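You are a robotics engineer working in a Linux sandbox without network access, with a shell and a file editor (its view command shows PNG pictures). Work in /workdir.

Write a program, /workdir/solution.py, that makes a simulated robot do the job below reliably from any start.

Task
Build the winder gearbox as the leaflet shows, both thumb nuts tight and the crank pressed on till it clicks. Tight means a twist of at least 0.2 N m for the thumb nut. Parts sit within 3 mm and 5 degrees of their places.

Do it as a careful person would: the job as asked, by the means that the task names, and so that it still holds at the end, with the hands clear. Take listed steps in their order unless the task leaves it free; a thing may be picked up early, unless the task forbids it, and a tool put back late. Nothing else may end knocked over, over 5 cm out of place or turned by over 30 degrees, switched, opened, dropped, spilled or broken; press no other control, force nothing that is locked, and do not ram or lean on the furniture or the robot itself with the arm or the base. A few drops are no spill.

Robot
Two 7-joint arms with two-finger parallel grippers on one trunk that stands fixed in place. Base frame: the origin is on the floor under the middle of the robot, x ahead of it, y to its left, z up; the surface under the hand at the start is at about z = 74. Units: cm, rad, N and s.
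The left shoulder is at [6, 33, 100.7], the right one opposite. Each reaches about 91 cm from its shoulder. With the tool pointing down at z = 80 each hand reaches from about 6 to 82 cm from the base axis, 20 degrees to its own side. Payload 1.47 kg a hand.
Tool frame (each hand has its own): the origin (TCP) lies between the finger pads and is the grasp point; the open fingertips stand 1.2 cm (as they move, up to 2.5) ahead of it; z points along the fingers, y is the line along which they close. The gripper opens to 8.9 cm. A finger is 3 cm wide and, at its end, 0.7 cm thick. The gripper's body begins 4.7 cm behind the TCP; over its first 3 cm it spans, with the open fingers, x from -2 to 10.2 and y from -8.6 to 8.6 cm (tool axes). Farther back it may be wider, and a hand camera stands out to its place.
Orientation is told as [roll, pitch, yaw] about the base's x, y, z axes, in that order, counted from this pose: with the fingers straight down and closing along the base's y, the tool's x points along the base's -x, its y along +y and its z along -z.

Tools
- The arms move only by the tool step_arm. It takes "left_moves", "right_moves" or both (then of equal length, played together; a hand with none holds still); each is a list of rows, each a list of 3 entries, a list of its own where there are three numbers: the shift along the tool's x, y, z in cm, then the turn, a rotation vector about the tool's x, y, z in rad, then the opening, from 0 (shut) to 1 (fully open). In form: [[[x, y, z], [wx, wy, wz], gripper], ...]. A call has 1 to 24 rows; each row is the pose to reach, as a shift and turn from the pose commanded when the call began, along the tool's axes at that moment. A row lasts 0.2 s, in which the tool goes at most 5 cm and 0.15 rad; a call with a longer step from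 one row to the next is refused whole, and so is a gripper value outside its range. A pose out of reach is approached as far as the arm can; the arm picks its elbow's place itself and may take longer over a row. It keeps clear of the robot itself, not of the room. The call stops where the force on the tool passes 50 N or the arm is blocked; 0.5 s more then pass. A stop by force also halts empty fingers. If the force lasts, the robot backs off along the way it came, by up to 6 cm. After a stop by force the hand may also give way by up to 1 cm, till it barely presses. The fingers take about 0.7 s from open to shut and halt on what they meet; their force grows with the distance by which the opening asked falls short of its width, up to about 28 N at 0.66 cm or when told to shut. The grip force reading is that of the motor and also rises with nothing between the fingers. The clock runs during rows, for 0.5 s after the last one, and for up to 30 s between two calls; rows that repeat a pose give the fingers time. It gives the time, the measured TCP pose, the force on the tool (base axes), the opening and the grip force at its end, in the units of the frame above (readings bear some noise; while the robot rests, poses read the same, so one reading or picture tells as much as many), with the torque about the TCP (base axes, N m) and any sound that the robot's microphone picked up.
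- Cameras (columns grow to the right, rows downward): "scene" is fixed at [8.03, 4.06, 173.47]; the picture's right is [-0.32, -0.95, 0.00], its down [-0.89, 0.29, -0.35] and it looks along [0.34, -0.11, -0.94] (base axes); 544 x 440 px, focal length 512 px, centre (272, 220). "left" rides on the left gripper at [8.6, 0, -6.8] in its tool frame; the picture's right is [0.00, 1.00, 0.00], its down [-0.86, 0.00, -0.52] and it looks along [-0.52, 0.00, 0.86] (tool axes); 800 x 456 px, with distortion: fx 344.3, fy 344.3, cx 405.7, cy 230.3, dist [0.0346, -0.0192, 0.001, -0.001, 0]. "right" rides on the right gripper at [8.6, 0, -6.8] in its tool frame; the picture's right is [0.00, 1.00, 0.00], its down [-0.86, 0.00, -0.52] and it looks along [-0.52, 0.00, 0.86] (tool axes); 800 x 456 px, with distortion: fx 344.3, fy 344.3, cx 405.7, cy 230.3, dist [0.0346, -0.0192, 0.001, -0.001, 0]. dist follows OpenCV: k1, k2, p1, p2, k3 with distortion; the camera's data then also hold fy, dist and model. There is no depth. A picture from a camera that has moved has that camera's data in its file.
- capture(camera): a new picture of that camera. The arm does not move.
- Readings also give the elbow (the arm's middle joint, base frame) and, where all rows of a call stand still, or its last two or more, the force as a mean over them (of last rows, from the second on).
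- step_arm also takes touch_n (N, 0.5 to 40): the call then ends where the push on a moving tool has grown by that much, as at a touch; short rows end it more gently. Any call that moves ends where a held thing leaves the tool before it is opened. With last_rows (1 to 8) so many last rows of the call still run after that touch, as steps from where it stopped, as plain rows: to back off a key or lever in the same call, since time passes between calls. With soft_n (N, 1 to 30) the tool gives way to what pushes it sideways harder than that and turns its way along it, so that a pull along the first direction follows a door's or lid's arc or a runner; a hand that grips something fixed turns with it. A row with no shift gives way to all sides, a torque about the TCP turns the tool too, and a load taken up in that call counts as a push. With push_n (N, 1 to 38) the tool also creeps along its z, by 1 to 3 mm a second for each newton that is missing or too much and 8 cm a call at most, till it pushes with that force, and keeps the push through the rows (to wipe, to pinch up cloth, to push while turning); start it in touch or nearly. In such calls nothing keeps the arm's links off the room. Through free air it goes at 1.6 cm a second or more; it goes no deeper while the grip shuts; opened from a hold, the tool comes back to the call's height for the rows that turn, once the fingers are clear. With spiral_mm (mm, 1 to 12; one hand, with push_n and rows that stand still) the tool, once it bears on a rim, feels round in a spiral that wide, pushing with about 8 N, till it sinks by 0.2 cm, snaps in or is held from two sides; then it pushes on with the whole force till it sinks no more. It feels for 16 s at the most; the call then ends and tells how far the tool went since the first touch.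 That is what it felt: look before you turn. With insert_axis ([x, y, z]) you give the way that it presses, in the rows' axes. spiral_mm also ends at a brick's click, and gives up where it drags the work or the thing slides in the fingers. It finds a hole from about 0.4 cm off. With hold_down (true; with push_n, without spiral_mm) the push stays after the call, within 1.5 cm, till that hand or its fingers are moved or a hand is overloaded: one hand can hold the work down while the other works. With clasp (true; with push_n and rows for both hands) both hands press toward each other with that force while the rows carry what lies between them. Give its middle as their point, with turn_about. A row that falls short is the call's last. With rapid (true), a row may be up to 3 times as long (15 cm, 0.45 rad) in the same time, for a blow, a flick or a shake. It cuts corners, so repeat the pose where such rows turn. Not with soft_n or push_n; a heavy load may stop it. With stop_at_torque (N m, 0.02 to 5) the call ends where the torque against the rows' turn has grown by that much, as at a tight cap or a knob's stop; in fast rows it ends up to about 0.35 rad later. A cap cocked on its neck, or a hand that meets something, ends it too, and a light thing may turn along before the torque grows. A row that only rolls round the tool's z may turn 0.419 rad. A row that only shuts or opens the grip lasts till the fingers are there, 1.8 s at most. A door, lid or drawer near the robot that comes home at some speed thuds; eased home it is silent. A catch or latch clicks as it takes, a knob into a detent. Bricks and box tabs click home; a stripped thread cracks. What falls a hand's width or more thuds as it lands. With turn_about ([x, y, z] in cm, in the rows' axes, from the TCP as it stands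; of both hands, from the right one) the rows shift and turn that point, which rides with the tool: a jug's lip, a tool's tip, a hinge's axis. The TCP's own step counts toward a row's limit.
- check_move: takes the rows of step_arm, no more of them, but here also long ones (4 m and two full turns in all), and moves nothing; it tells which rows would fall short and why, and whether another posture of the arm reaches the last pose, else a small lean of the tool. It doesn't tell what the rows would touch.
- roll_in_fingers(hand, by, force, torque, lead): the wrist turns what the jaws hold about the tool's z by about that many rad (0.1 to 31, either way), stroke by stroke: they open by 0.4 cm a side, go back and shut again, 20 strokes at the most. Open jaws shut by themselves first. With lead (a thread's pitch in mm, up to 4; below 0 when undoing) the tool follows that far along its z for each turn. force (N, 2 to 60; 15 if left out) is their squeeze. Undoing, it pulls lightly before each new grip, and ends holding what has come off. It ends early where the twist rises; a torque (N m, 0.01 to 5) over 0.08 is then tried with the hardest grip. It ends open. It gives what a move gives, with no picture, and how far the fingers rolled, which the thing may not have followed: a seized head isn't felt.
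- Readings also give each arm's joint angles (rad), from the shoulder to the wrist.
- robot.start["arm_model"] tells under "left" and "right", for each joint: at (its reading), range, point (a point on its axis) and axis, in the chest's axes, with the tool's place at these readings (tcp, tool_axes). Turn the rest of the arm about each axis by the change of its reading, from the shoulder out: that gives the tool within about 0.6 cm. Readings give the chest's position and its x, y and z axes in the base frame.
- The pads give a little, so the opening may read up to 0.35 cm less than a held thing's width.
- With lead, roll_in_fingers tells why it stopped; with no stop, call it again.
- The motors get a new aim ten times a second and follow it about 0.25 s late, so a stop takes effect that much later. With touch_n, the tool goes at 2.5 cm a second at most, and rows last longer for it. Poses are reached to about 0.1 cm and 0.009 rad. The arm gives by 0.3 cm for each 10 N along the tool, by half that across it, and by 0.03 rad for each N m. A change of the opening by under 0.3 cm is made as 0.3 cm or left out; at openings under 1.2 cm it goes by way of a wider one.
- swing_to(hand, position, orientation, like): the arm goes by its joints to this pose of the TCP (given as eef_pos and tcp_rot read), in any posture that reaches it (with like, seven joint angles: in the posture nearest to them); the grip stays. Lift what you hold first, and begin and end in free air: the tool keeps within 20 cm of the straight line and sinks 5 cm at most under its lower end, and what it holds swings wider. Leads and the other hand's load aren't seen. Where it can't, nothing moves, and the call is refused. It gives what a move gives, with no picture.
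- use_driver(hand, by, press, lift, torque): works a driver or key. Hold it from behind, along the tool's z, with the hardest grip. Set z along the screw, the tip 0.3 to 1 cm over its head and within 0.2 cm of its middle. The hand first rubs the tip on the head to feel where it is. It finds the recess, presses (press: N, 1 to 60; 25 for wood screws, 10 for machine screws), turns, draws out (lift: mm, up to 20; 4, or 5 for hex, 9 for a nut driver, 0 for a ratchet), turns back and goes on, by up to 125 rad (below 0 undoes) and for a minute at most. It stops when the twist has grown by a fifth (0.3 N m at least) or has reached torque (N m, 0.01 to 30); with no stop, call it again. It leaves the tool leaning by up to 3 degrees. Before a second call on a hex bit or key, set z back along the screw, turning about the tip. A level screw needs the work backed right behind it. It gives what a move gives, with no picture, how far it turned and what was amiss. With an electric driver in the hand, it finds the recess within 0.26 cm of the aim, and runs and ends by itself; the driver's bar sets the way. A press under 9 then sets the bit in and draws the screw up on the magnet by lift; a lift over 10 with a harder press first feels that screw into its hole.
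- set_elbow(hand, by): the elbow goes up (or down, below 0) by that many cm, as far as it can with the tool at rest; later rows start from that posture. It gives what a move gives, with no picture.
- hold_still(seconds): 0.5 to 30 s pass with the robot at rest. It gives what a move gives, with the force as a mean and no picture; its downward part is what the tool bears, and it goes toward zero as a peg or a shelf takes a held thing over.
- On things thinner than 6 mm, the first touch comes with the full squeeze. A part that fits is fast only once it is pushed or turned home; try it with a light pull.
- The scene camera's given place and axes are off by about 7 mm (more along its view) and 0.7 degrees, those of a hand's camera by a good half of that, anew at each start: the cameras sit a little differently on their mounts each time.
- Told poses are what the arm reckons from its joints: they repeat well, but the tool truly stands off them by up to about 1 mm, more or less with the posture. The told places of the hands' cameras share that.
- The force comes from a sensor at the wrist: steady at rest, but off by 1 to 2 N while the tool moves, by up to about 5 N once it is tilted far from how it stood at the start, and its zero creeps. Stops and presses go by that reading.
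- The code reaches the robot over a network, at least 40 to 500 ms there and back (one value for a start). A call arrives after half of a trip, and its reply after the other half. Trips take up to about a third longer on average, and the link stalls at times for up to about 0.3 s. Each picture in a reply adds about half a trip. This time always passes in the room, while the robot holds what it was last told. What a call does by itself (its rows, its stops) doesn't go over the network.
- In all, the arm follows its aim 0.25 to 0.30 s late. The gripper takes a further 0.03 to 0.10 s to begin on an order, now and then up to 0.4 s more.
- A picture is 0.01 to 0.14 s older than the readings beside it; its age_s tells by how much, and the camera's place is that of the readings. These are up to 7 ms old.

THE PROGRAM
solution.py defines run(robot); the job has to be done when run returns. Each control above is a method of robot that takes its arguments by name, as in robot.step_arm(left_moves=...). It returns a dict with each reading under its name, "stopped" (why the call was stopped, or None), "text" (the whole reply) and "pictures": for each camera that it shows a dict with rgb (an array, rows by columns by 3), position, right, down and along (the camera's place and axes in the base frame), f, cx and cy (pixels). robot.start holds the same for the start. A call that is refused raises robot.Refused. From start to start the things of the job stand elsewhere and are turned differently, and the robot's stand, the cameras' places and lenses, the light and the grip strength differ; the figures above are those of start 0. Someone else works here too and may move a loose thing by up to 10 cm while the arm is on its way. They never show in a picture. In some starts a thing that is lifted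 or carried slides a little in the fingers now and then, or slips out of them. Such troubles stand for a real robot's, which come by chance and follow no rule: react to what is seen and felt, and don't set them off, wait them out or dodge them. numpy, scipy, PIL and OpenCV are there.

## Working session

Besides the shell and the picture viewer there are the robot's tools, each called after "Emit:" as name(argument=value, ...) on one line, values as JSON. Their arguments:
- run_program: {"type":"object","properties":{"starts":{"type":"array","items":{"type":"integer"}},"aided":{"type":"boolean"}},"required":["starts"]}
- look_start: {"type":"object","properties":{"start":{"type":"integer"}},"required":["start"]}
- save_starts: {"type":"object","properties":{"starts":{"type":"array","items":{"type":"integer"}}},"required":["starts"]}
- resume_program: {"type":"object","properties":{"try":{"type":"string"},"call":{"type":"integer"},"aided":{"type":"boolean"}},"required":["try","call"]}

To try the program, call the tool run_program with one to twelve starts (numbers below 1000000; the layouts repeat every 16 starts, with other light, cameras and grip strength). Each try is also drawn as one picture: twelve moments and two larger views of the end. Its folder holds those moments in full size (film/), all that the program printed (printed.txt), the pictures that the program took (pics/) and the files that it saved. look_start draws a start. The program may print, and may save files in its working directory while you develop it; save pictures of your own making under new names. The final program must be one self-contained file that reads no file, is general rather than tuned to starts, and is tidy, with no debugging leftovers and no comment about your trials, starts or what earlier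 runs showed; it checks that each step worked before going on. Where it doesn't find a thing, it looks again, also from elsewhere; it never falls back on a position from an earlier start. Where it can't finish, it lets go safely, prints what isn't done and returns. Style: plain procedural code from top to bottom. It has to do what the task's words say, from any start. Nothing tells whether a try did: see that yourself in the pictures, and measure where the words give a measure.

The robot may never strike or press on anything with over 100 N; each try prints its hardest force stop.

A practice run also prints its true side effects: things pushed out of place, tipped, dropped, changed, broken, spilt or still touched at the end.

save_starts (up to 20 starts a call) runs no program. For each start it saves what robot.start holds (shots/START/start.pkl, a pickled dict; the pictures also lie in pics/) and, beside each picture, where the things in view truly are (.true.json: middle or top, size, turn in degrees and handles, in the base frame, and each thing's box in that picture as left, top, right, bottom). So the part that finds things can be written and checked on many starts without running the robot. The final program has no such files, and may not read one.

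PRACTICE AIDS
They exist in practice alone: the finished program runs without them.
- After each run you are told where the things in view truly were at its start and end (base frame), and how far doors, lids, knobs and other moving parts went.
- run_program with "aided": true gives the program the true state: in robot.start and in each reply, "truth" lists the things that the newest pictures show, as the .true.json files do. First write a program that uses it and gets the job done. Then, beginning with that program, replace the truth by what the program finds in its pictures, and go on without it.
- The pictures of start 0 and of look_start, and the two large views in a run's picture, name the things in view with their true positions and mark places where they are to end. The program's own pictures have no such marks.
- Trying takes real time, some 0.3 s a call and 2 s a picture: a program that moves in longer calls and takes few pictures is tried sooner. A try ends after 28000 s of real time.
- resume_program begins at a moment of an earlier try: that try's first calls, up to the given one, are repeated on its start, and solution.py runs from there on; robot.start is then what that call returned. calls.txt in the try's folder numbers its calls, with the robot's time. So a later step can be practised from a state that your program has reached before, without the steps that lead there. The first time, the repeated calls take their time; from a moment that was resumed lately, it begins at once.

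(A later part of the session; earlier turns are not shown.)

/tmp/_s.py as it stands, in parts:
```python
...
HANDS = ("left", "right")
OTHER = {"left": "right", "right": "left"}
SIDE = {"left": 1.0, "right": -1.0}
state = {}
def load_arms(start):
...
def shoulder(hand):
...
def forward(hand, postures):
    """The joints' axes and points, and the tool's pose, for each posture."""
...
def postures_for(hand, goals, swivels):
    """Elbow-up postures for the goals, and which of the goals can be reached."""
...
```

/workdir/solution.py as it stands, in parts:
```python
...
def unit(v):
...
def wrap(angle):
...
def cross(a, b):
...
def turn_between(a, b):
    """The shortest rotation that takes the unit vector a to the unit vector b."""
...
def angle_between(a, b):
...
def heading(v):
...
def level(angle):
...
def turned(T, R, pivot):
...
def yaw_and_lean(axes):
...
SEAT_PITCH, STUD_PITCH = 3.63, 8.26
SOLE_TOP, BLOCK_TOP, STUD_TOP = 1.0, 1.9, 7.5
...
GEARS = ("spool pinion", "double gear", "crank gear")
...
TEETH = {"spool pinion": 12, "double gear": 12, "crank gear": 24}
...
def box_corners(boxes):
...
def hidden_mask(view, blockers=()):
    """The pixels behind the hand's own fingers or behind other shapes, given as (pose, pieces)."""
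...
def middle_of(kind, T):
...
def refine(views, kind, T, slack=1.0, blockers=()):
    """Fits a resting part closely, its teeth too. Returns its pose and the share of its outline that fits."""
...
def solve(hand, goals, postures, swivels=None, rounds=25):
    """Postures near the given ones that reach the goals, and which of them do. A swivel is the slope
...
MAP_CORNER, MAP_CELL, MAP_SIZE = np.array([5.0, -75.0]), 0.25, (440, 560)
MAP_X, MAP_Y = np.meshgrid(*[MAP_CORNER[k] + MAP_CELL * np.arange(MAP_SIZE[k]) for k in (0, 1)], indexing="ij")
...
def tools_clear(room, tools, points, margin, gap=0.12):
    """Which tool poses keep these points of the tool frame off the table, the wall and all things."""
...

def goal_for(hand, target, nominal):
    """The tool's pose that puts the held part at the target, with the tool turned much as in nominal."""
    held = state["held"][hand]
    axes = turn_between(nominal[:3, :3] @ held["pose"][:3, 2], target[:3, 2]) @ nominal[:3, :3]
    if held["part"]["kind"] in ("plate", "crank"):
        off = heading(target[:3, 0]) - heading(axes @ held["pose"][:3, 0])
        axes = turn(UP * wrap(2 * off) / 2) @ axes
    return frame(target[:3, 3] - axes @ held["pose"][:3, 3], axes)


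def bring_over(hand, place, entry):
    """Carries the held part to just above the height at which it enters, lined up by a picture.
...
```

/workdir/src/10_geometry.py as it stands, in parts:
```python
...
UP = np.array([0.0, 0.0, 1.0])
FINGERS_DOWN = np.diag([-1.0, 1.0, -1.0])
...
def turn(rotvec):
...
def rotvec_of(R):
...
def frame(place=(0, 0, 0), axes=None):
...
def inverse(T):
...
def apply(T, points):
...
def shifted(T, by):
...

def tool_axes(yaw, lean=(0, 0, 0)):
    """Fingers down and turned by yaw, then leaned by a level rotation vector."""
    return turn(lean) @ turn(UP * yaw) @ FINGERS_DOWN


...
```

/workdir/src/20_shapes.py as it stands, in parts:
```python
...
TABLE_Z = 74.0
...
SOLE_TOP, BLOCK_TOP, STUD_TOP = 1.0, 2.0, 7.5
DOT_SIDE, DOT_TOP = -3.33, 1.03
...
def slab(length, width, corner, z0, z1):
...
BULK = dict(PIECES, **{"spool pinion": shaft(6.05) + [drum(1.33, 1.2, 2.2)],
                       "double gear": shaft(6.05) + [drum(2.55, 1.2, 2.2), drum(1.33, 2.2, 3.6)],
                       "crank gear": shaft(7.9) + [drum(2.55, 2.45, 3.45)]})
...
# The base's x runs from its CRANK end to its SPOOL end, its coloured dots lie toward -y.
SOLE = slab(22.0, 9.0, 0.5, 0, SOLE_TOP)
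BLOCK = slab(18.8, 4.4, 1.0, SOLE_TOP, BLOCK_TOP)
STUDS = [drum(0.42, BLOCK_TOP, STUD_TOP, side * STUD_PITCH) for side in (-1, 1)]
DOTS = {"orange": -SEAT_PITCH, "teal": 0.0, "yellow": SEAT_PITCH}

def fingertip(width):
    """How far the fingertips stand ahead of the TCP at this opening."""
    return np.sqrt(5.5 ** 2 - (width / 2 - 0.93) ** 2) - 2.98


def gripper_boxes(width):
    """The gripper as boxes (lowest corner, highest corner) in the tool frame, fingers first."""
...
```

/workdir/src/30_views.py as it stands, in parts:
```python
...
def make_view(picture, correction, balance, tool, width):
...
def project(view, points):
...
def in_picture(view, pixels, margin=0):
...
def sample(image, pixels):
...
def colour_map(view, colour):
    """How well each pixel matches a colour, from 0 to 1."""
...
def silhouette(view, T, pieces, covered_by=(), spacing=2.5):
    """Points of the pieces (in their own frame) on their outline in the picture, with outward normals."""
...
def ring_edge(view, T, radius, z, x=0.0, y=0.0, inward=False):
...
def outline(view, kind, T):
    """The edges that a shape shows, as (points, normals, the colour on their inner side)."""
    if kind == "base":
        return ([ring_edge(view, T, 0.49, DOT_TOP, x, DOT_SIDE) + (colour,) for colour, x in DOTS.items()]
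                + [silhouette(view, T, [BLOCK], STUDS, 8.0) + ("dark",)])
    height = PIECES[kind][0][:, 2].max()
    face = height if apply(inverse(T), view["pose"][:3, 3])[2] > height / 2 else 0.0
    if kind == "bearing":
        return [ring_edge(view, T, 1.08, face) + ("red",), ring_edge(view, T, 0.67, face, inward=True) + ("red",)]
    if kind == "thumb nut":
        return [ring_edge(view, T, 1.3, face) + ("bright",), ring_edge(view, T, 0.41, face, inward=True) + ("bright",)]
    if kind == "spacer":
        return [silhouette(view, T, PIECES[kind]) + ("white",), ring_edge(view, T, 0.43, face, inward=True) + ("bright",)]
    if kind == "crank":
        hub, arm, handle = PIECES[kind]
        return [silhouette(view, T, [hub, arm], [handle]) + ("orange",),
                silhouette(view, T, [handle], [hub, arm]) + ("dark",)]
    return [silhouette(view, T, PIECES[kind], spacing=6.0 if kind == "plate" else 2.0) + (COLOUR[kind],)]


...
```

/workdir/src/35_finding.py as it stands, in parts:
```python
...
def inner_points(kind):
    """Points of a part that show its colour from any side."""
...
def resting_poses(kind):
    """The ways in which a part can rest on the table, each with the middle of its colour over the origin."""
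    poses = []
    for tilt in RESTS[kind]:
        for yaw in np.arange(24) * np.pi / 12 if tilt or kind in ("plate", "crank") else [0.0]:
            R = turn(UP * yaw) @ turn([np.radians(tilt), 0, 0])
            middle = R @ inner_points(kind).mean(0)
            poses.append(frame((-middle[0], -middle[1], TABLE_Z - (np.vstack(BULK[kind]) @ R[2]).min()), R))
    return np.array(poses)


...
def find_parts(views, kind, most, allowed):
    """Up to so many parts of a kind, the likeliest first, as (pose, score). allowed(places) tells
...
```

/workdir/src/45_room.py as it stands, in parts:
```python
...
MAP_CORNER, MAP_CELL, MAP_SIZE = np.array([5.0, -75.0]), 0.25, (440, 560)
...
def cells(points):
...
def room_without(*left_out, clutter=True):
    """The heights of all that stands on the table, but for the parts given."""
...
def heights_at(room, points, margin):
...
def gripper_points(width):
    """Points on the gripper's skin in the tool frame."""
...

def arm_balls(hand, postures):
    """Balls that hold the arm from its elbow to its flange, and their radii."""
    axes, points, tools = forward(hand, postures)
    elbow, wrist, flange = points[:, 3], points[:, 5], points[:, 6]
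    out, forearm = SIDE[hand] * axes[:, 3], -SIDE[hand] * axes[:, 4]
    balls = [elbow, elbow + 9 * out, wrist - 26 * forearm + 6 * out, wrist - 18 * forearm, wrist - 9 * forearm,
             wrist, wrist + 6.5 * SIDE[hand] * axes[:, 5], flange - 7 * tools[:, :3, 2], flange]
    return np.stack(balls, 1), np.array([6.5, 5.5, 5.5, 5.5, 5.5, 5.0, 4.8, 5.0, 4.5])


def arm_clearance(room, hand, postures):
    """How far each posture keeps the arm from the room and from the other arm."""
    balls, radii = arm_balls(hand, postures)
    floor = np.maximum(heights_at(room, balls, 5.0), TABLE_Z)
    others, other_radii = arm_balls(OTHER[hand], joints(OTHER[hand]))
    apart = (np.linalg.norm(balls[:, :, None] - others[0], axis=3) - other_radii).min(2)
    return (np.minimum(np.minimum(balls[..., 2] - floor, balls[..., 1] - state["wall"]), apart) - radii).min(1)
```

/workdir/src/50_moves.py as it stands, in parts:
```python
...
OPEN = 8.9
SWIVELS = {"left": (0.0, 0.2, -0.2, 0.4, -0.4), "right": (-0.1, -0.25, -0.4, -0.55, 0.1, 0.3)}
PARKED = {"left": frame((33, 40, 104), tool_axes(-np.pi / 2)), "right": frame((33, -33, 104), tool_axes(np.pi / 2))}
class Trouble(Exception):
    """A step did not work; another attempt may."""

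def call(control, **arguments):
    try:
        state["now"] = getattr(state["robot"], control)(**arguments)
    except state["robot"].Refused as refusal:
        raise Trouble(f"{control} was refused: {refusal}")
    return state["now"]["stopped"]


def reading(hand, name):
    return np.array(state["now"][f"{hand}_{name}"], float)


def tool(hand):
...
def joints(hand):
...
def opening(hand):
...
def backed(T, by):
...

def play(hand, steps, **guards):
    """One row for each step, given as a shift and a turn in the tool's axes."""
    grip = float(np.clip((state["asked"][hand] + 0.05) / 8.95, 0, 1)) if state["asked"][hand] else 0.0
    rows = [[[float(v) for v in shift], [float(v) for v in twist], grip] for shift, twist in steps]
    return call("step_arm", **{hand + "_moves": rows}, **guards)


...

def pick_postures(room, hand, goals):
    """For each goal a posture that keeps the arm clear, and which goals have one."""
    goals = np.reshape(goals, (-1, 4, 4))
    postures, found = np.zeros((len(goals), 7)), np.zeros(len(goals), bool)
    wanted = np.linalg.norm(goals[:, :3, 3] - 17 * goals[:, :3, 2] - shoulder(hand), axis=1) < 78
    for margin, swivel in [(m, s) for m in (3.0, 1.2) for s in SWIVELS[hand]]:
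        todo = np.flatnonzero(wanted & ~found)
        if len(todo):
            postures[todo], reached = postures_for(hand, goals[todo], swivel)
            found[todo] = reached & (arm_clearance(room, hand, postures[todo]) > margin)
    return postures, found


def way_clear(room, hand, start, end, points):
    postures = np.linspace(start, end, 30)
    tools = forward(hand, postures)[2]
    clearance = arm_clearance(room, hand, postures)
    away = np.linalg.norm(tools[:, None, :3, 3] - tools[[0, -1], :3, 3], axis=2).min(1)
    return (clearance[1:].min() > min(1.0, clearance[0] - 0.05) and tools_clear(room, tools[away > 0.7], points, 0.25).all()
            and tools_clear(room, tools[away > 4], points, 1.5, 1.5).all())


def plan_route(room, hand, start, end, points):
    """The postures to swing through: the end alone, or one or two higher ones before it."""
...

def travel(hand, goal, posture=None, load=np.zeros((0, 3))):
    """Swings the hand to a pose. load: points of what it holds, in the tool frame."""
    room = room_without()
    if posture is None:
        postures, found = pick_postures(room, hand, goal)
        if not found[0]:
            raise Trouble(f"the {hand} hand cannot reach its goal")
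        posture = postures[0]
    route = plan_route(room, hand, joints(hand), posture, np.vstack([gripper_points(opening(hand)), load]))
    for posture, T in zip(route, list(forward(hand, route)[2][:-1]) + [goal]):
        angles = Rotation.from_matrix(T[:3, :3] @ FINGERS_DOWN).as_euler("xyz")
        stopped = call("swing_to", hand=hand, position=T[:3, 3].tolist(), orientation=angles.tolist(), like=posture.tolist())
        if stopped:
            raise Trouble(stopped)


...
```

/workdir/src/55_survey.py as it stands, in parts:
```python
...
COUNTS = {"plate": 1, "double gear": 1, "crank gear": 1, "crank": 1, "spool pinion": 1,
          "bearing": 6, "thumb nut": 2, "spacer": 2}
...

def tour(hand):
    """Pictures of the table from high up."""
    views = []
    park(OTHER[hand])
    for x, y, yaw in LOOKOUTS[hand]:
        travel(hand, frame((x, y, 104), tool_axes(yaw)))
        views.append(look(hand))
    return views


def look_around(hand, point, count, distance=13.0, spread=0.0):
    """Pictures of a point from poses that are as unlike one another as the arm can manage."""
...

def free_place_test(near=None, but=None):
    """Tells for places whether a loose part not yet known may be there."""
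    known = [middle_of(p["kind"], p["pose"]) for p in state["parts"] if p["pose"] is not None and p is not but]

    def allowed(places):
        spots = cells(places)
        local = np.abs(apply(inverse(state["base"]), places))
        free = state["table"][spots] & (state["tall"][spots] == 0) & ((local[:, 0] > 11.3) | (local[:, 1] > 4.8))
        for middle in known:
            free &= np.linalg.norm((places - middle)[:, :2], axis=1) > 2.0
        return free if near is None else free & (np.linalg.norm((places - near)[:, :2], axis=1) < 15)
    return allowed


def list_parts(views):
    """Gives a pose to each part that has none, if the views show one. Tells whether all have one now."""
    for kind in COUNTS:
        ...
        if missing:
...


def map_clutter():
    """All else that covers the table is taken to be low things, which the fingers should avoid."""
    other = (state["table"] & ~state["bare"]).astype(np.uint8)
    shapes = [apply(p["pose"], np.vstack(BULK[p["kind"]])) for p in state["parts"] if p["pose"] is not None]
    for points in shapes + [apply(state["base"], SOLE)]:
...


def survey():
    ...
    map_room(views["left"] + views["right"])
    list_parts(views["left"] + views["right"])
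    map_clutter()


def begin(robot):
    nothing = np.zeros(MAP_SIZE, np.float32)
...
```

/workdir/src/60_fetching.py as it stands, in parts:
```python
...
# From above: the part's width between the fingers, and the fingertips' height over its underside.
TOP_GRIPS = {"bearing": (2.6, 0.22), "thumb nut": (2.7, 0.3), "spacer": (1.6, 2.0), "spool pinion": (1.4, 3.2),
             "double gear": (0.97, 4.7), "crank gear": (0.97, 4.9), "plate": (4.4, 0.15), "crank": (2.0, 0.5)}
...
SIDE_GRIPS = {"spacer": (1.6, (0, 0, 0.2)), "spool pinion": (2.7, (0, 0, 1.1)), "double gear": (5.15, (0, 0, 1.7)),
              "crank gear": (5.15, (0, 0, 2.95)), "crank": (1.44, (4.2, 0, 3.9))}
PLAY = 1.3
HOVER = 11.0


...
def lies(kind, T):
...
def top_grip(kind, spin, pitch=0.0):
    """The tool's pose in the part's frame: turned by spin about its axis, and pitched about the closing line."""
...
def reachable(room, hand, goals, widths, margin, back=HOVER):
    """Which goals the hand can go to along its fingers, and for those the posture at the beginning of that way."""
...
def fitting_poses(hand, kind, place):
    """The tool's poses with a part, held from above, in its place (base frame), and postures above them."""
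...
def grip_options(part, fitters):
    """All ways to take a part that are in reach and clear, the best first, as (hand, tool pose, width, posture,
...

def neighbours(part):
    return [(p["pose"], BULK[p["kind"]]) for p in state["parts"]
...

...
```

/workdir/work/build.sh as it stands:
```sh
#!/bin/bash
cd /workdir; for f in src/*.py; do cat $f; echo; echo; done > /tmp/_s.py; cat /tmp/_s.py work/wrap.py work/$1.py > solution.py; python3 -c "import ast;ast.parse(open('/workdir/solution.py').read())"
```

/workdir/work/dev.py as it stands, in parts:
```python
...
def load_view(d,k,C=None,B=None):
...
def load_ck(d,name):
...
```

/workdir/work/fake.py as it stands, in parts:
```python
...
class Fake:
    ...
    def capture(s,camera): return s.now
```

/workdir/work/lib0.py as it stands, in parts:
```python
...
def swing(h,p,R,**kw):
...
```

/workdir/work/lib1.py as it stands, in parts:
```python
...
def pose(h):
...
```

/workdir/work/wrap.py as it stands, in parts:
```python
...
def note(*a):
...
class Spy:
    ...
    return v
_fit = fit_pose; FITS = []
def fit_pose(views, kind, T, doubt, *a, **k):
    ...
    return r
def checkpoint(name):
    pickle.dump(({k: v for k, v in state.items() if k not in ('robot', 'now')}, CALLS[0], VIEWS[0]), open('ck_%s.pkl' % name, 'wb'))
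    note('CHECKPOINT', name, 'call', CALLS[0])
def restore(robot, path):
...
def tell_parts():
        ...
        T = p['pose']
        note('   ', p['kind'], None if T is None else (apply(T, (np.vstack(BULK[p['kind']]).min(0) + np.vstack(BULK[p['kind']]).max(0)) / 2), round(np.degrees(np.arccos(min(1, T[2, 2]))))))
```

```bash
cd /workdir && python3 - <<'EOF'
p='src/10_geometry.py'; s=open(p).read()
s=s.replace('''def tool_axes(''','''def mean_pose(poses):
    poses = np.array(poses)
    return frame(poses[:, :3, 3].mean(0), Rotation.from_matrix(poses[:, :3, :3]).mean().as_matrix())


def tool_axes(''')
open(p,'w').write(s)

p='src/20_shapes.py'; s=open(p).read()
s=s.replace("SOLE = slab(22.0, 9.0, 0.5, 0, SOLE_TOP)","SOLE = slab(21.95, 8.93, 0.5, 0, SOLE_TOP)")
s=s.replace('''def fingertip(''','''def body_of(kind):
    return np.vstack(BULK[kind])


def height_of(kind):
    return body_of(kind)[:, 2].max()


def fingertip(''').replace("- 0.93) ** 2) - 2.98","- 0.93) ** 2) - 2.99")
open(p,'w').write(s)

p='src/30_views.py'; s=open(p).read()
s=s.replace('''        return ([ring_edge(view, T, 0.49, DOT_TOP, x, DOT_SIDE) + (colour,) for colour, x in DOTS.items()]
                + [silhouette(view, T, [BLOCK], STUDS, 8.0) + ("dark",)])
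''','''        points, normals = silhouette(view, T, [SOLE], STUDS + [BLOCK], 10.0)
        upper = points[:, 2] > SOLE_TOP - 0.01
        return ([ring_edge(view, T, 0.49, DOT_TOP, x, DOT_SIDE) + (colour,) for colour, x in DOTS.items()]
                + [silhouette(view, T, [BLOCK], STUDS, 8.0) + ("dark",), (points[upper], normals[upper], "grey")])
''')
open(p,'w').write(s)

p='src/45_room.py'; s=open(p).read()
s=s[:s.index('def arm_balls')]+'''def arm_balls(hand, postures):
    """Balls that hold the arm from its elbow to its flange and, the last three, the gripper; and their radii."""
    axes, points, tools = forward(hand, postures)
    elbow, wrist, flange = points[:, 3], points[:, 5], points[:, 6]
    out, forearm = SIDE[hand] * axes[:, 3], -SIDE[hand] * axes[:, 4]
    balls = [elbow, elbow + 9 * out, wrist - 26 * forearm + 6 * out, wrist - 18 * forearm, wrist - 9 * forearm,
             wrist, wrist + 6.5 * SIDE[hand] * axes[:, 5], flange - 7 * tools[:, :3, 2], flange]
    balls += [tools[:, :3] @ point for point in ([0, 0, -9, 1], [8.8, 0, -8.3, 1], [0, 0, -1.5, 1])]
    return np.stack(balls, 1), np.array([6.5, 5.5, 5.5, 5.5, 5.5, 5.0, 4.8, 5.0, 4.5, 6.5, 3.0, 5.0])


def arm_clearance(room, hand, postures, other=None):
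    """How far each posture keeps the arm from the room and from the other arm, parked or in the posture given."""
    balls, radii = arm_balls(hand, postures)
    others = arm_balls(OTHER[hand], state["parked"][OTHER[hand]] if other is None else other)[0]
    apart = (np.linalg.norm(balls[:, :, None] - others[:, None], axis=3) - radii).min(2)
    free = np.minimum(balls[..., 2] - np.maximum(heights_at(room, balls, 5.0), TABLE_Z), balls[..., 1] - state["wall"])
    return np.minimum((apart - radii).min(1), (free - radii)[:, :-3].min(1))


def gap_to_gripper(points, width):
    """The least distance of points of the tool frame from the gripper."""
    low, high = gripper_boxes(width).transpose(1, 0, 2)
    points = np.reshape(points, (-1, 1, 3))
    return np.linalg.norm(np.maximum(np.maximum(low - points, points - high), 0), axis=2).min()
'''
open(p,'w').write(s)

p='src/50_moves.py'; s=open(p).read()
a=s.index('def call('); b=s.index('def reading(')
s=s[:a]+'''def call(control, hand, aim, **arguments):
    """Runs a control that moves one hand and keeps track of its commanded pose, which is known more
    finely than its joints read. Returns why the call stopped, if it did."""
    try:
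        state["now"] = getattr(state["robot"], control)(**arguments)
    except state["robot"].Refused as refusal:
        raise Trouble(f"{control} was refused: {refusal}")
    stopped, before = state["now"]["stopped"], state["aim"][hand]
    if stopped and "touch_n" in arguments:
        way = aim[:3, 3] - before[:3, 3]
        share = (tool(hand)[:3, 3] - before[:3, 3]) @ way / max(way @ way, 1e-6)
        aim = frame(before[:3, 3] + share * way, before[:3, :3] @ turn(share * rotvec_of(before[:3, :3].T @ aim[:3, :3])))
    elif "push_n" in arguments:
        aim = backed(aim, (aim[:3, 3] - tool(hand)[:3, 3]) @ aim[:3, 2])
    known = not stopped or "touch_n" in arguments
    state["aim"][hand] = aim if known and np.linalg.norm(aim[:3, 3] - tool(hand)[:3, 3]) < 0.8 else tool(hand)
    for holder in [h for h in state["held"] if opening(h) < 0.5]:
        part = state["held"].pop(holder)["part"]
        part["last seen"] = tool(holder)[:3, 3]
        raise Trouble(f"the {part['kind']} has slipped out of the fingers")
    return stopped


'''+s[b:]
a=s.index('def play('); b=s.index('def pick_postures(')
s=s[:a]+'''def play(hand, poses, **guards):
    """One row for each pose. Returns why it stopped, if it did."""
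    grip = float(np.clip((state["asked"][hand] + 0.05) / 8.95, 0, 1)) if state["asked"][hand] else 0.0
    steps = [inverse(state["aim"][hand]) @ T for T in poses]
    rows = [[T[:3, 3].tolist(), rotvec_of(T[:3, :3]).tolist(), grip] for T in steps]
    return call("step_arm", hand, poses[-1], **{hand + "_moves": rows}, **guards)


def rest(hand, rows=1, **guards):
    return play(hand, [state["aim"][hand]] * rows, **guards)


def set_fingers(hand, width):
    state["asked"][hand] = width
    rest(hand)


def glide(hand, goal, pace=3.0, **guards):
    """Goes straight to a pose, by about pace cm a row. Returns why it stopped, if it did."""
    start = state["aim"][hand]
    way = inverse(start) @ goal
    shift, twist = way[:3, 3], rotvec_of(way[:3, :3])
    count = int(np.clip(np.ceil(max(np.linalg.norm(shift) / pace, np.linalg.norm(twist) / 0.1)), 1, 24))
    return play(hand, [start @ frame(shift * k / count, turn(twist * k / count)) for k in range(1, count + 1)], **guards)


def rise(hand, by):
    glide(hand, shifted(state["aim"][hand], UP * by), 2.0)


'''+s[b:]
s=s.replace("    clearance = arm_clearance(room, hand, postures)\n    away","    clearance = arm_clearance(room, hand, postures, joints(OTHER[hand]))\n    away")
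s=s.replace("clearance[1:].min() > min(1.0, clearance[0] - 0.05) and","clearance.min() > min(1.0, clearance[[0, -1]].min() - 0.05) and")
a=s.index('def travel(')
s=s[:a]+'''def swing(hand, goal, posture, halvings=3):
    """Goes by the joints to a pose; by halves where the way is long or is refused."""
    start = joints(hand)
    if np.abs(posture - start).max() < 2.8:
        angles = Rotation.from_matrix(goal[:3, :3] @ FINGERS_DOWN).as_euler("xyz")
        try:
            stopped = call("swing_to", hand, goal, hand=hand, position=goal[:3, 3].tolist(), orientation=angles.tolist(),
                           like=posture.tolist())
        except Refusal:
            if halvings == 0:
                raise
        else:
            if stopped:
                raise Trouble(f"the {hand} hand was stopped on its way")
            return
    middle = (start + posture) / 2
    swing(hand, forward(hand, middle)[2][0], middle, max(halvings - 1, 0))
    swing(hand, goal, posture, max(halvings - 1, 0))


def load_of(hand):
    """Points of what the hand holds, in the tool frame."""
    held = state["held"].get(hand)
    return apply(held["pose"], body_of(held["part"]["kind"])[::3]) if held else np.zeros((0, 3))


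def travel(hand, goal, posture=None):
    """Swings the hand to a pose by a way that is clear."""
    room = room_without()
    if posture is None:
        postures, found = pick_postures(room, hand, goal)
        if not found[0]:
            raise Trouble(f"the {hand} hand cannot reach its goal")
        posture = postures[0]
    route = plan_route(room, hand, joints(hand), posture, np.vstack([gripper_points(opening(hand)), load_of(hand)]))
    for posture, T in zip(route, list(forward(hand, route)[2][:-1]) + [goal]):
        swing(hand, T, posture)


def park(hand):
    if np.linalg.norm(tool(hand)[:3, 3] - PARKED[hand][:3, 3]) > 3:
        travel(hand, PARKED[hand], state["parked"][hand])


def look(hand):
    """A picture by the hand's camera, whose told place also gives the tool's pose more finely than its reading."""
    picture = state["robot"].capture(camera=hand)["pictures"][hand]
    view = make_view(picture, state["correction"][hand], state["balance"][hand], tool(hand), opening(hand))
    state["mounts"][hand].append(inverse(tool(hand)) @ view["told"])
    view["tool"] = view["told"] @ inverse(mean_pose(state["mounts"][hand]))
    return view
'''
s=s.replace('def call(control, hand, aim, **arguments):','def call(control, hand, aim, /, **arguments):')
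s=s.replace('''def call(''','''class Refusal(Trouble):
    """The robot would not make a move."""


def call(''',1).replace('raise Trouble(f"{control} was refused','raise Refusal(f"{control} was refused')
open(p,'w').write(s)

p='src/55_survey.py'; s=open(p).read()
a=s.index('def begin(')
s=s[:a]+'''def review(view):
    """Forgets the places of loose parts that this view shows to be bare table, and looks for lost parts in it."""
    for part in state["parts"]:
        if part["pose"] is not None and not part["placed"]:
            points = apply(part["pose"], inner_points(part["kind"]))
            pixels, depth = project(view, points), (points - view["pose"][:3, 3]) @ view["pose"][:3, 2]
            if depth.min() > 3 and (in_picture(view, pixels) * sample(colour_map(view, "green"), pixels[None])[0]).mean() > 0.6:
                part.update({"pose": None, "last seen": points.mean(0)})
    list_parts([view])


def search():
    """Looks for each loose part whose place is not known: where it was last seen, then all over the table."""
    for part in lost_parts():
        if "last seen" in part:
            point, views = np.append(part.pop("last seen")[:2], TABLE_Z), []
            for hand in sorted(HANDS, key=lambda h: np.linalg.norm(point - shoulder(h))):
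                for count in (1, 3):
                    if part["pose"] is None:
                        views += look_around(hand, point, count, 20.0)
                        list_parts(views)
    if lost_parts():
        views = tour("right") + tour("left")
        for view in views:
            review(view)
        list_parts(views)
    for x, y in CLOSER_LOOKS:
        if lost_parts():
            list_parts(look_around("left" if y > 0 else "right", np.array([x, y, TABLE_Z]), 2, 20.0))


def begin(robot):
    nothing = np.zeros(MAP_SIZE, np.float32)
    state.update({"robot": robot, "now": robot.start, "tall": nothing, "clutter": nothing, "base by": {}, "held": {},
                  "parts": [{"kind": kind, "pose": None, "placed": False} for kind in COUNTS for _ in range(COUNTS[kind])],
                  "asked": dict.fromkeys(HANDS, OPEN), "balance": dict.fromkeys(HANDS, 1.0),
                  "correction": dict.fromkeys(HANDS, np.eye(4)), "mounts": {hand: [] for hand in HANDS}})
    load_arms(robot.start)
    state["aim"] = {hand: tool(hand) for hand in HANDS}
    state["parked"] = {hand: postures_for(hand, PARKED[hand], SWIVELS[hand][0])[0][0] for hand in HANDS}
    balls, radii = arm_balls("right", joints("right"))
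    state["wall"] = min(-50.0, (balls[0, :, 1] - radii).min() - 0.5, tool("right")[1, 3] - 12)
'''
a=s.index('def list_parts('); b=s.index('def map_clutter')
s=s[:a]+'''def lost_parts():
    held = [h["part"] for h in state["held"].values()]
    return [p for p in state["parts"] if p["pose"] is None and not any(p is h for h in held)]


def list_parts(views):
    """Gives a pose to each lost part that the views show."""
    for kind in COUNTS:
        missing = [p for p in lost_parts() if p["kind"] == kind]
        if missing and views:
            for part, (T, score) in zip(missing, find_parts(views, kind, len(missing), free_place_test())):
                if score > 0.5:
                    part["pose"] = T


'''+s[b:]
s=s.replace('''

def tour(''','''
CLOSER_LOOKS = [(66, -33), (40, -38), (33, -15), (60, -10), (82, -35), (35, 15), (55, 12), (45, 35), (68, 25), (82, 18)]


def tour(''',1).replace("]}\n\nCLOSER","]}\nCLOSER")
s=s.replace('''def free_place_test(near=None, but=None):''','''def free_place_test():''').replace(' and p is not but]',']')
s=s.replace("        return free if near is None else free & (np.linalg.norm((places - near)[:, :2], axis=1) < 15)\n","        return free\n")
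s=s.replace('np.vstack(BULK[p["kind"]])','body_of(p["kind"])')
s=s.replace('''    list_parts(views["left"] + views["right"])
    map_clutter()''','''    list_parts(views["left"] + views["right"])
    search()
    map_clutter()''')
open(p,'w').write(s)
p='src/35_finding.py'; s=open(p).read()
s=s.replace('np.vstack(BULK[kind])','body_of(kind)'); open(p,'w').write(s)
EOF
cat > /tmp/t.py <<'EOF'
exec(open('/workdir/work/dev.py').read())
d='/workdir/runs/011_start0'; load_ck(d,'survey'); v=load_view(d,19)
b=[p for p in state['parts'] if p['kind']=='bearing'][4]; b['pose']=None
t=free_place_test(); P=np.array([[26.4,-32,74.8]]); print(t(P),state['table'][cells(P)],state['tall'][cells(P)])
print([(T[:3,3],s) for T,s in find_parts([v],'bearing',1,t)])
EOF
python3 /tmp/t.py
```

```text
[ True] [ True] [0.]
[(array([ 26.408, -31.962,  74.   ]), np.float64(0.9480297097551913))]
```

```bash
cd /workdir && python3 - <<'EOF'
p='src/55_survey.py'; s=open(p).read()
s=s.replace('''            for part, (T, score) in zip(missing, find_parts(views, kind, len(missing), free_place_test())):
''','''            known = [(p["pose"], BULK[p["kind"]]) for p in state["parts"] if p["placed"]]
            masked = [dict(view, maps=dict(view["maps"], fingers=hidden_mask(view, known))) for view in views]
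            for part, (T, score) in zip(missing, find_parts(masked, kind, len(missing), free_place_test())):
''')
open(p,'w').write(s)

p='src/60_fetching.py'; s=open(p).read()
s=s.replace('''def height_of(kind):
    return np.vstack(BULK[kind])[:, 2].max()


''','').replace('np.vstack(BULK[kind])','body_of(kind)').replace('"bearing": (2.6, 0.22)','"bearing": (2.6, 0.24)')
a=s.index('def neighbours(')
s=s[:a]+'''def grip_point(kind, sideways):
    return np.array(SIDE_GRIPS[kind][1] if sideways else TOP_GRIPS[kind][1] * UP, float)


def carried_along(kind, grip, old, new, sideways):
    """The grip that was planned on a part at pose old, for the part at pose new."""
    if sideways:
        change = turn(UP * wrap(heading(new[:3, 2]) - heading(old[:3, 2])))
    elif kind in ("plate", "crank"):
        change = new[:3, :3] @ old[:3, :3].T
    else:
        change = turn_between(old[:3, 2], new[:3, 2])
    point = grip_point(kind, sideways)
    return shifted(turned(grip, change, apply(old, point)), apply(new, point) - apply(old, point))


def check_place(part, views):
    """Makes sure that a loose part is where it was, and measures its pose anew."""
    kind, old = part["kind"], part["pose"]
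    T, share = refine(views, kind, old, 0.4)
    found = share > 0.5 and refine(views[-1:], kind, T, 0.05)[1] > 0.45
    part.update({"pose": T if found else None, "last seen": middle_of(kind, old)})
    review(views[-1])
    if not found or part["pose"] is None:
        raise Trouble(f"the {kind} is not where it was")


def grasp(hand, part, T, width, **about):
    """Shuts the fingers on a part at pose T and notes how it sits in them."""
    kind = part["kind"]
    set_fingers(hand, 0)
    found = opening(hand)
    if not -0.45 < found - width < 0.25:
        set_fingers(hand, min(OPEN, max(found, width) + PLAY))
        raise Trouble(f"the fingers met {found:.1f} cm where the {kind} has {width:.1f}")
    pose = inverse(state["aim"][hand]) @ T
    point = apply(pose, grip_point(kind, about["sideways"]))
    pose = turned(pose, turn_between(pose[:3, 2], unit(pose[:3, 2] * [1, 0, 1])), point)
    if kind == "plate":
        pose = turned(pose, turn_between(pose[:3, 0], unit(pose[:3, 0] * [1, 0, 1])), point)
    state["held"][hand] = dict(about, part=part, pose=shifted(pose, [0, -point[1], 0]), width=found, tries=0)
    part["pose"] = None


def lift_clear(hand):
    """Raises what the hand holds above all that may stand on the table."""
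    lowest = apply(state["aim"][hand], load_of(hand))[:, 2].min()
    if lowest < CARRY_Z:
        rise(hand, CARRY_Z - lowest)


def pick_up(part, hand, grip, width, posture, sequel):
    kind, planned = part["kind"], part["pose"]
    sideways = lies(kind, planned)
    park(OTHER[hand])
    set_fingers(hand, width + PLAY)
    travel(hand, backed(grip, HOVER), posture)
    views = [look(hand)]
    check_place(part, views)
    near = min(fingertip(width) - apply(inverse(grip) @ planned, body_of(kind))[:, 2].min() + 1.5, HOVER - 2)
    if glide(hand, backed(carried_along(kind, grip, planned, part["pose"], sideways), near)):
        raise Trouble(f"the hand was stopped above the {kind}")
    views.append(look(hand))
    check_place(part, views)
    T = part["pose"]
    grip = carried_along(kind, grip, planned, T, sideways)
    glide(hand, backed(grip, near - 1.0))
    if glide(hand, grip, 0.25, touch_n=3.5):
        raise Trouble(f"the fingers met something at the {kind}")
    grasp(hand, part, T, width, sideways=sideways, sequel=sequel, rest=T, sure=T[2, 2] > 0.999)
    lift_clear(hand)


def fit_in_view(view, kind, T, doubt, reaches, pivot, blockers=()):
    """Fits a part, its teeth too, with the doubts along the tool's axes."""
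    phases = np.arange(0, 2 * np.pi / TEETH[kind] - 0.01, np.pi / 24) if kind in TEETH else [0.0]
    fits = [fit_pose([view], kind, T @ frame(axes=turn(UP * phase)), doubt, reaches, view["tool"][:3, :3], pivot, blockers)
            for phase in phases]
    return max(fits, key=lambda fit: fit[1])[:2]


def see_held(hand, view):
    """Measures how the part sits in the fingers: as it was taken, unless the picture clearly shows otherwise."""
    held = state["held"][hand]
    kind, guess = held["part"]["kind"], view["tool"] @ held["pose"]
    pivot = apply(guess, grip_point(kind, held["sideways"]))
    spin = 0.1 if kind in TEETH else 0.002
    twists = (spin, 0.03) if held["sideways"] else (0.002, spin)
    T, share = fit_in_view(view, kind, guess, (0.2, 0.1, 0.003, twists[0], 0.001, twists[1]), (5, 3, 2), pivot)
    slid, fits = fit_in_view(view, kind, guess, (0.5, 0.1, 0.5, twists[0], 0.15, twists[1]), (14, 9, 5, 3, 2), pivot)
    moved = np.linalg.norm(apply(slid @ inverse(T), pivot) - pivot) > 0.3 or angle_between(slid[:3, 2], T[:3, 2]) > 0.06
    if fits > share + 0.1 or (fits > share - 0.03 and (moved or not held["sure"])):
        T, share = slid, fits
    if share < 0.4:
        raise Trouble(f"the {kind} does not sit in the fingers as it should")
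    held["pose"] = inverse(view["tool"]) @ T


def lower(hand, z, pace=0.12, force=4):
    """Goes straight down to a height of the TCP, or till it touches. Returns how far it is still above."""
    glide(hand, shifted(state["aim"][hand], UP * (z - state["aim"][hand][2, 3])), pace, touch_n=force)
    return tool(hand)[2, 3] - z


def let_go(hand, T):
    held = state["held"].pop(hand)
    held["part"]["pose"] = T
    set_fingers(hand, min(OPEN, opening(hand) + PLAY))
    return held["part"]


def free_spots(radius):
    """Places on the bare table with so much room around them, the handiest for both arms first."""
    free = (state["bare"] & (room_without()[0] == 0)).astype(np.uint8)
    room = cv2.distanceTransform(free, cv2.DIST_L2, 5)[::12, ::12] * MAP_CELL
    spots = np.stack([MAP_X, MAP_Y, np.full(MAP_SIZE, TABLE_Z)], -1)[::12, ::12][room > radius]
    cost = np.linalg.norm(spots - [42, 0, TABLE_Z], axis=1) - 3 * np.minimum(room[room > radius] - radius, 3)
    return spots[np.argsort(cost)]


def put_down(hand, fitters):
    """Sets the held part on a free place from which it can be taken better, standing if it is held from above."""
    held = state["held"][hand]
    part, kind = held["part"], held["part"]["kind"]
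    axes = held["rest"][:3, :3] if held["sideways"] else np.eye(3)
    body = body_of(kind) @ axes.T
    middle = np.append((body.min(0) + body.max(0))[:2] / 2, body[:, 2].min())
    rests = np.array([frame(axes=turn(UP * spin)) @ frame(-middle, axes) for spin in np.arange(12) * np.pi / 6])
    room = room_without()
    for spot in free_spots(min(np.linalg.norm((body - middle)[:, :2], axis=1).max() + 2.0, 6.0))[:40]:
        targets = frame(spot) @ rests
        goals = targets @ inverse(held["pose"])
        good, postures = reachable(room, hand, goals, [held["width"] + PLAY], 0.5)
        good &= tools_clear(room, goals, load_of(hand), 1.0, -0.1)
        if good.any():
            k = np.argmin(np.abs(postures - joints(hand)).max(1) + 99 * ~good)
            options = grip_options(dict(part, pose=targets[k]), fitters) if fitters else [(0, "fit")]
            if options and options[0][-1] != "put down":
                break
    else:
        raise Trouble(f"there is no free place for the {kind}")
    travel(hand, backed(goals[k], HOVER), postures[k])
    glide(hand, shifted(goals[k], 3 * UP))
    try:
        see_held(hand, look(hand))
    except Trouble:
        held["sure"] = False
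    goal = goal_for(hand, targets[k], goals[k])
    glide(hand, shifted(goal, 2 * UP))
    lower(hand, goal[2, 3] + 0.5, 0.3, 3)
    lower(hand, goal[2, 3] - 0.8, 0.07, 2)
    let_go(hand, targets[k])
    glide(hand, backed(state["aim"][hand], 2.5), 0.6)
    glide(hand, backed(state["aim"][hand], HOVER - 2.5))


def meetings(giver):
    """Ways in which the other hand can take the held part along its axis, as (the giver's pose and posture,
    the taker's grip in the part's frame and its posture before it), the best first."""
    held, taker = state["held"][giver], OTHER[giver]
    kind = held["part"]["kind"]
    width, room, found = TOP_GRIPS[kind][0], room_without(), []
    grips = []
    for spin in [0.0] if kind == "crank" else heading(held["pose"][1, :2]) + np.pi / 2 + np.arange(4) * np.pi / 2:
        grip = top_grip(kind, spin)
        gap = min(gap_to_gripper(apply(held["pose"] @ backed(grip, by), gripper_points(width + PLAY)), held["width"] + more)
                  for by in (0, 1.5) for more in (0, PLAY))
        if gap > 0.1:
            grips.append(grip)
    along = -held["pose"][:3, 2]
    middle, across = unit(UP + along), unit(along - UP)
    inner = np.array([middle, across, cross(middle, across)])
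    poses = []
    for way, tip in [(w, t) for w in (0, 0.5, -0.5) for t in (0, 0.3, -0.3)]:
        side = level(SIDE[giver] * np.pi / 2 + way)
        outer = turn(tip * cross(UP, side)) @ np.array([-UP, side, cross(-UP, side)]).T
        poses += [frame((x, y, z), outer @ inner) for x in (34, 42, 50) for y in (-10, 0, 10) for z in (85, 89, 94)]
    poses = np.array(poses)
    poses = poses[tools_clear(room, poses, np.vstack([gripper_points(held["width"] + PLAY), load_of(giver)]), 1.5, 2.0)]
    postures, good = pick_postures(room, giver, poses)
    poses, postures = poses[good], postures[good]
    for grip in grips:
        goals = poses @ held["pose"] @ grip
        good, before = reachable(room, taker, goals, [width + PLAY], 1.5, MEETING_BACK)
        good &= arm_clearance(room, taker, before, postures) > 0.5
        for k in np.flatnonzero(good):
            cost = (0.25 * poses[k, 2, 3] + np.abs(postures[k, 4:]).sum() / 3 + np.abs(before[k, 4:]).sum() / 3
                    + 3 * (heights_at(room, poses[k, :3, 3], 3.0) > 0))
            found.append((cost, poses[k], postures[k], grip, before[k]))
    return [meeting[1:] for meeting in sorted(found, key=lambda meeting: meeting[0])]


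def hand_over(giver, fitters):
    """Gives a part that is held sideways to the other hand, which takes it along its axis."""
    held, taker = state["held"][giver], OTHER[giver]
    part, kind = held["part"], held["part"]["kind"]
    width, point = TOP_GRIPS[kind][0], grip_point(kind, False)
    see_held(giver, look(giver))
    options = meetings(giver)
    if not options:
        raise Trouble(f"the hands cannot meet over the {kind}")
    pose, posture, grip, before = options[0]
    park(taker)
    set_fingers(taker, width + PLAY)
    travel(giver, pose, posture)
    see_held(giver, look(giver))
    planned = pose @ held["pose"]
    grip = carried_along(kind, options[0][0] @ options[0][4] @ grip, options[0][0] @ options[0][4], planned, False)
    travel(taker, backed(grip, MEETING_BACK), before)
    glide(taker, backed(grip, height_of(kind) - point[2] + 1.5))
    view = look(taker)
    fingers = [(pose, box_corners(gripper_boxes(held["width"])[:11]))]
    T, share = fit_in_view(view, kind, planned, (0.3, 0.3, 0.1, 0.02, 0.02, 0.1 if kind in TEETH else 0.02), (8, 4, 2, 2),
                           apply(planned, point), fingers)
    if share < 0.4:
        raise Trouble(f"the {taker} camera does not find the {kind} in the other hand")
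    grip = carried_along(kind, grip, planned, T, False)
    glide(taker, backed(grip, height_of(kind) - point[2] + 0.6))
    if glide(taker, grip, 0.2, touch_n=3.5) and np.linalg.norm(tool(taker)[:3, 3] - grip[:3, 3]) > 0.3:
        raise Trouble(f"the fingers met something at the {kind}")
    grasp(taker, part, T, width, sideways=False, sequel="fit" if taker in fitters else "put down", sure=False)
    let_go(giver, None)
    glide(giver, backed(state["aim"][giver], 9), 1.0)
    park(giver)


def fetch(kind, place):
    """Gets a part of this kind upright into a hand that can fit it in this place, and returns that hand."""
    fitters = [hand for hand in HANDS if len(fitting_poses(hand, kind, place)[0])]
    if not fitters:
        raise Trouble(f"no hand reaches the place of the {kind}")
    for _ in range(5):
        if not state["held"]:
            search()
            loose = [p for p in state["parts"] if p["kind"] == kind and not p["placed"] and p["pose"] is not None]
            for part in sorted(loose, key=lambda p: (p["misses"], np.linalg.norm(p["pose"][:3, 3] - state["base"][:3, 3]))):
                options = grip_options(part, fitters)
                if options:
                    part["misses"] += 1
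                    pick_up(part, *options[min(len(options) - 1, (part["misses"] - 1) ** 2)][1:])
                    part["misses"] = 0
                    break
            else:
                raise Trouble(f"no {kind} is to be had")
        (hand, held), = state["held"].items()
        held["tries"] += 1
        if held["sequel"] == "fit" and held["tries"] <= 3:
            return hand
        if held["sequel"] == "hand over" and held["tries"] <= 2:
            hand_over(hand, fitters)
        else:
            put_down(hand, fitters)
    raise Trouble(f"the {kind} could not be got upright into a hand")
'''
s=s.replace("PLAY = 1.3\nHOVER = 11.0\n","PLAY, HOVER, MEETING_BACK, CARRY_Z = 1.3, 11.0, 10.0, TABLE_Z + 8.5\n")
s=s.replace("found.append((cost, poses[k], postures[k], grip, before[k]))","found.append((cost, poses[k], postures[k], goals[k], before[k]))")
s=s.replace("the taker's grip in the part's frame and its posture before it), the best first","the taker's pose and its posture before it), the best first")
s=s.replace('''    see_held(giver, look(giver))
    planned = pose @ held["pose"]
    grip = carried_along(kind, options[0][0] @ options[0][4] @ grip, options[0][0] @ options[0][4], planned, False)
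''','''    old = pose @ held["pose"]
    see_held(giver, look(giver))
    planned = pose @ held["pose"]
    grip = carried_along(kind, grip, old, planned, False)
''')
s=s.replace('''def free_spots(''','''def goal_for(hand, target, nominal):
    """The tool's pose that puts the held part at the target, with the tool turned much as in nominal."""
    held = state["held"][hand]
    axes = turn_between(nominal[:3, :3] @ held["pose"][:3, 2], target[:3, 2]) @ nominal[:3, :3]
    if held["part"]["kind"] in ("plate", "crank"):
        off = np.arcsin(cross(axes @ held["pose"][:3, 0], target[:3, 0]) @ target[:3, 2])
        axes = turn(target[:3, 2] * off * np.sign(axes @ held["pose"][:3, 0] @ target[:3, 0])) @ axes
    return frame(target[:3, 3] - axes @ held["pose"][:3, 3], axes)


def free_spots(''')
open(p,'w').write(s)
p='src/55_survey.py'; s=open(p).read()
s=s.replace('''"parts": [{"kind": kind, "pose": None, "placed": False} for kind in COUNTS for _ in range(COUNTS[kind])],''','''"parts": [{"kind": kind, "pose": None, "placed": False, "misses": 0}
                            for kind in COUNTS for _ in range(COUNTS[kind])],''')
open(p,'w').write(s)
EOF
cat > src/70_fitting.py <<'EOF'
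# ---------------------------------------------------------------------------------------------
# Fitting the parts
# ---------------------------------------------------------------------------------------------

SHAFTS = (SEAT_PITCH, 0.0, -SEAT_PITCH)
SHAFT_TOPS = (7.45, 7.45, 9.3)
# The leaflet's steps: the part, its place (along the base and up), and the height at which it first meets others.
STEPS = ([("bearing", x, 1.5, BLOCK_TOP) for x in SHAFTS] + [(gear, x, 1.4, 2.6) for gear, x in zip(GEARS, SHAFTS)]
         + [("spacer", side * STUD_PITCH, BLOCK_TOP, STUD_TOP) for side in (1, -1)] + [("plate", 0.0, 6.0, STUD_TOP)]
         + [("bearing", x, 6.4, top) for x, top in zip(SHAFTS, SHAFT_TOPS)]
         + [("thumb nut", side * STUD_PITCH, 6.9, STUD_TOP) for side in (1, -1)] + [("crank", -SEAT_PITCH, 8.1, 9.3)])
ABOVE_ALL = 10.4


def see_base(hand, view):
    """Measures the base's pose anew; it stands loose and may have slid."""
    blockers = [(p["pose"], BULK[p["kind"]]) for p in state["parts"] if p["placed"]]
    if hand in state["held"]:
        blockers.append((view["tool"] @ state["held"][hand]["pose"], BULK[state["held"][hand]["part"]["kind"]]))
    old = state["base by"][hand]
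    T, share, _ = fit_pose([view], "base", old, (0.2, 0.2, 0, 0, 0, 0.01), (10, 5, 2, 2), blockers=blockers)
    if share < 0.55:
        raise Trouble("the base is not where it was")
    move_base(T @ inverse(old))


def move_base(change):
    state["base"] = change @ state["base"]
    for hand in HANDS:
        state["base by"][hand] = change @ state["base by"][hand]
    for part in state["parts"]:
        if part["placed"]:
            part["pose"] = change @ part["pose"]


def bring_over(hand, place, entry):
    """Carries the held part to just above the height at which it enters, lined up by a picture.
    Returns the tool's pose with the part in its place."""
    held = state["held"][hand]
    goals, postures = fitting_poses(hand, held["part"]["kind"], place)
    cameras = (inverse(state["base"]) @ goals @ [8.6, 0, 0, 1])[:, 0]
    k = np.argmin(np.abs(cameras) + 0.1 * np.abs(postures - joints(hand)).max(1))
    high = shifted(goal_for(hand, state["base by"][hand] @ frame(place), goals[k]), UP * (ABOVE_ALL - place[2]))
    travel(hand, high, solve(hand, high, postures[k], forward(hand, postures[k])[0][:, 3, 2])[0][0])
    view = look(hand)
    see_held(hand, view)
    see_base(hand, view)
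    goal = goal_for(hand, state["base by"][hand] @ frame(place), goals[k])
    glide(hand, shifted(goal, UP * (ABOVE_ALL - place[2])))
    lower(hand, goal[2, 3] + entry - place[2] + 0.35, 0.45)
    return goal


def work_in(hand, goal, short, slack):
    """Lowers the held part till it is so far short of its place, and feels for the hole where it meets a rim."""
    for _ in range(3):
        if lower(hand, goal[2, 3] + short) < slack:
            return
        rest(hand, 2, push_n=9, spiral_mm=3.5)
        if tool(hand)[2, 3] - goal[2, 3] - short < slack:
            return
    raise Trouble(f"the {state['held'][hand]['part']['kind']} does not go in")


def feel_top(hand, x, top, width, force=0):
    """Sets the fingertips on a fitted part and presses on it. Returns how much higher its top is than it should be."""
    rise(hand, TABLE_Z + top + 1.2 + fingertip(width) - state["aim"][hand][2, 3])
    set_fingers(hand, width)
    axes = tool_axes(yaw_and_lean(state["aim"][hand][:3, :3])[0])
    goal = frame(apply(state["base by"][hand], (x, 0, top + fingertip(width))), axes)
    glide(hand, shifted(goal, 0.7 * UP))
    off = lower(hand, goal[2, 3] - 0.4, force=3) - 0.4
    if force and off > 0.08:
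        rest(hand, 8, push_n=force)
        off = tool(hand)[2, 3] - goal[2, 3]
    return off


def fit(hand, kind, place, entry):
    goal = bring_over(hand, place, entry)
    if kind == "bearing":
        work_in(hand, goal, 0.3, 0.1)
    else:
        work_in(hand, goal, -0.3, 0.5)
    part = let_go(hand, state["base"] @ frame(place))
    part["placed"] = True
    if kind == "bearing":
        feel_top(hand, place[0], place[2] + 0.8, 1.35, 12)
    elif kind in GEARS:
        feel_top(hand, place[0], place[2] + height_of(kind), 0)
    rise(hand, TABLE_Z + ABOVE_ALL + 3 - state["aim"][hand][2, 3])
EOF
python3 - <<'EOF'
p='/workdir/work/wrap.py'; s=open(p).read()
a=s.index('_fit = fit_pose'); b=s.index('def checkpoint')
s=s[:a]+'''def rel(T): return (T[:3, 3], T[:3, 2], round(float(heading(T[:3, 0])), 3))
def spy_on(name, before=None, after=None):
    f = globals()[name]
    def g(*a, **k):
        b = before(*a, **k) if before else None
        r = f(*a, **k)
        if after: after(b, r, *a, **k)
        return r
    globals()[name] = g
spy_on('fit_in_view', None, lambda b, r, view, kind, T, *a, **k: note('     fit', kind, round(r[1], 2), *rel(inverse(view['tool']) @ r[0])))
spy_on('see_held', lambda h, v: note('   held was', *rel(state['held'][h]['pose']), 'tool-aim', (v['tool'] - state['aim'][h])[:3, 3]), lambda b, r, h, v: note('   held now', *rel(state['held'][h]['pose'])))
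spy_on('move_base', lambda c: note('   base moves', (c @ state['base'] - state['base'])[:2, 3], round(rotvec_of(c[:3, :3])[2], 4)))
spy_on('pick_up', lambda p, h, g, w, q, s: note('PICK', p['kind'], *rel(p['pose']), h, s, *yaw_and_lean(g[:3, :3])))
spy_on('check_place', None, lambda b, r, p, v: note('   at', *rel(p['pose'])))
spy_on('bring_over', lambda h, p, e: note('FIT', state['held'][h]['part']['kind'], p, h), lambda b, r, *a: note('   goal', r[:3, 3]))
spy_on('feel_top', None, lambda b, r, *a, **k: note('   TOP off', round(r, 3)))
spy_on('put_down', lambda *a: note('PUT DOWN')); spy_on('hand_over', lambda *a: note('HAND OVER'))
spy_on('search', lambda: lost_parts() and note('SEARCH', [p['kind'] for p in lost_parts()]))
'''+s[b:]
s=s.replace("    note('CHECKPOINT'","    note('CHECKPOINT'").replace("np.vstack(BULK[p['kind']])","body_of(p['kind'])")
open(p,'w').write(s)
EOF
cat > work/e7.py <<'EOF'
RESUME=None; LAST=9
def run(robot):
    robot=Spy(robot); first=0
    if RESUME: restore(robot,'/workdir/runs/%s/ck_%d.pkl'%RESUME); first=RESUME[1]
    else: begin(robot); survey(); tell_parts()
    try:
        for k,(kind,x,z,entry) in list(enumerate(STEPS))[first:LAST]:
            checkpoint(str(k))
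            for attempt in range(3):
                try:
                    fit(fetch(kind,(x,0,z)),kind,(x,0,z),entry); break
                except Trouble as t:
                    note('TROUBLE',t)
                    for h in HANDS:
                        if h in state['held']: lift_clear(h)
                        elif tool(h)[2,3]<86: glide(h,backed(state['aim'][h],7))
            else: return
        checkpoint(str(LAST))
    except Exception: note(traceback.format_exc())
EOF
work/build.sh e7; python3 -m pyflakes solution.py 2>&1 | head
```

```text
python3.13: No module named pyflakes
```

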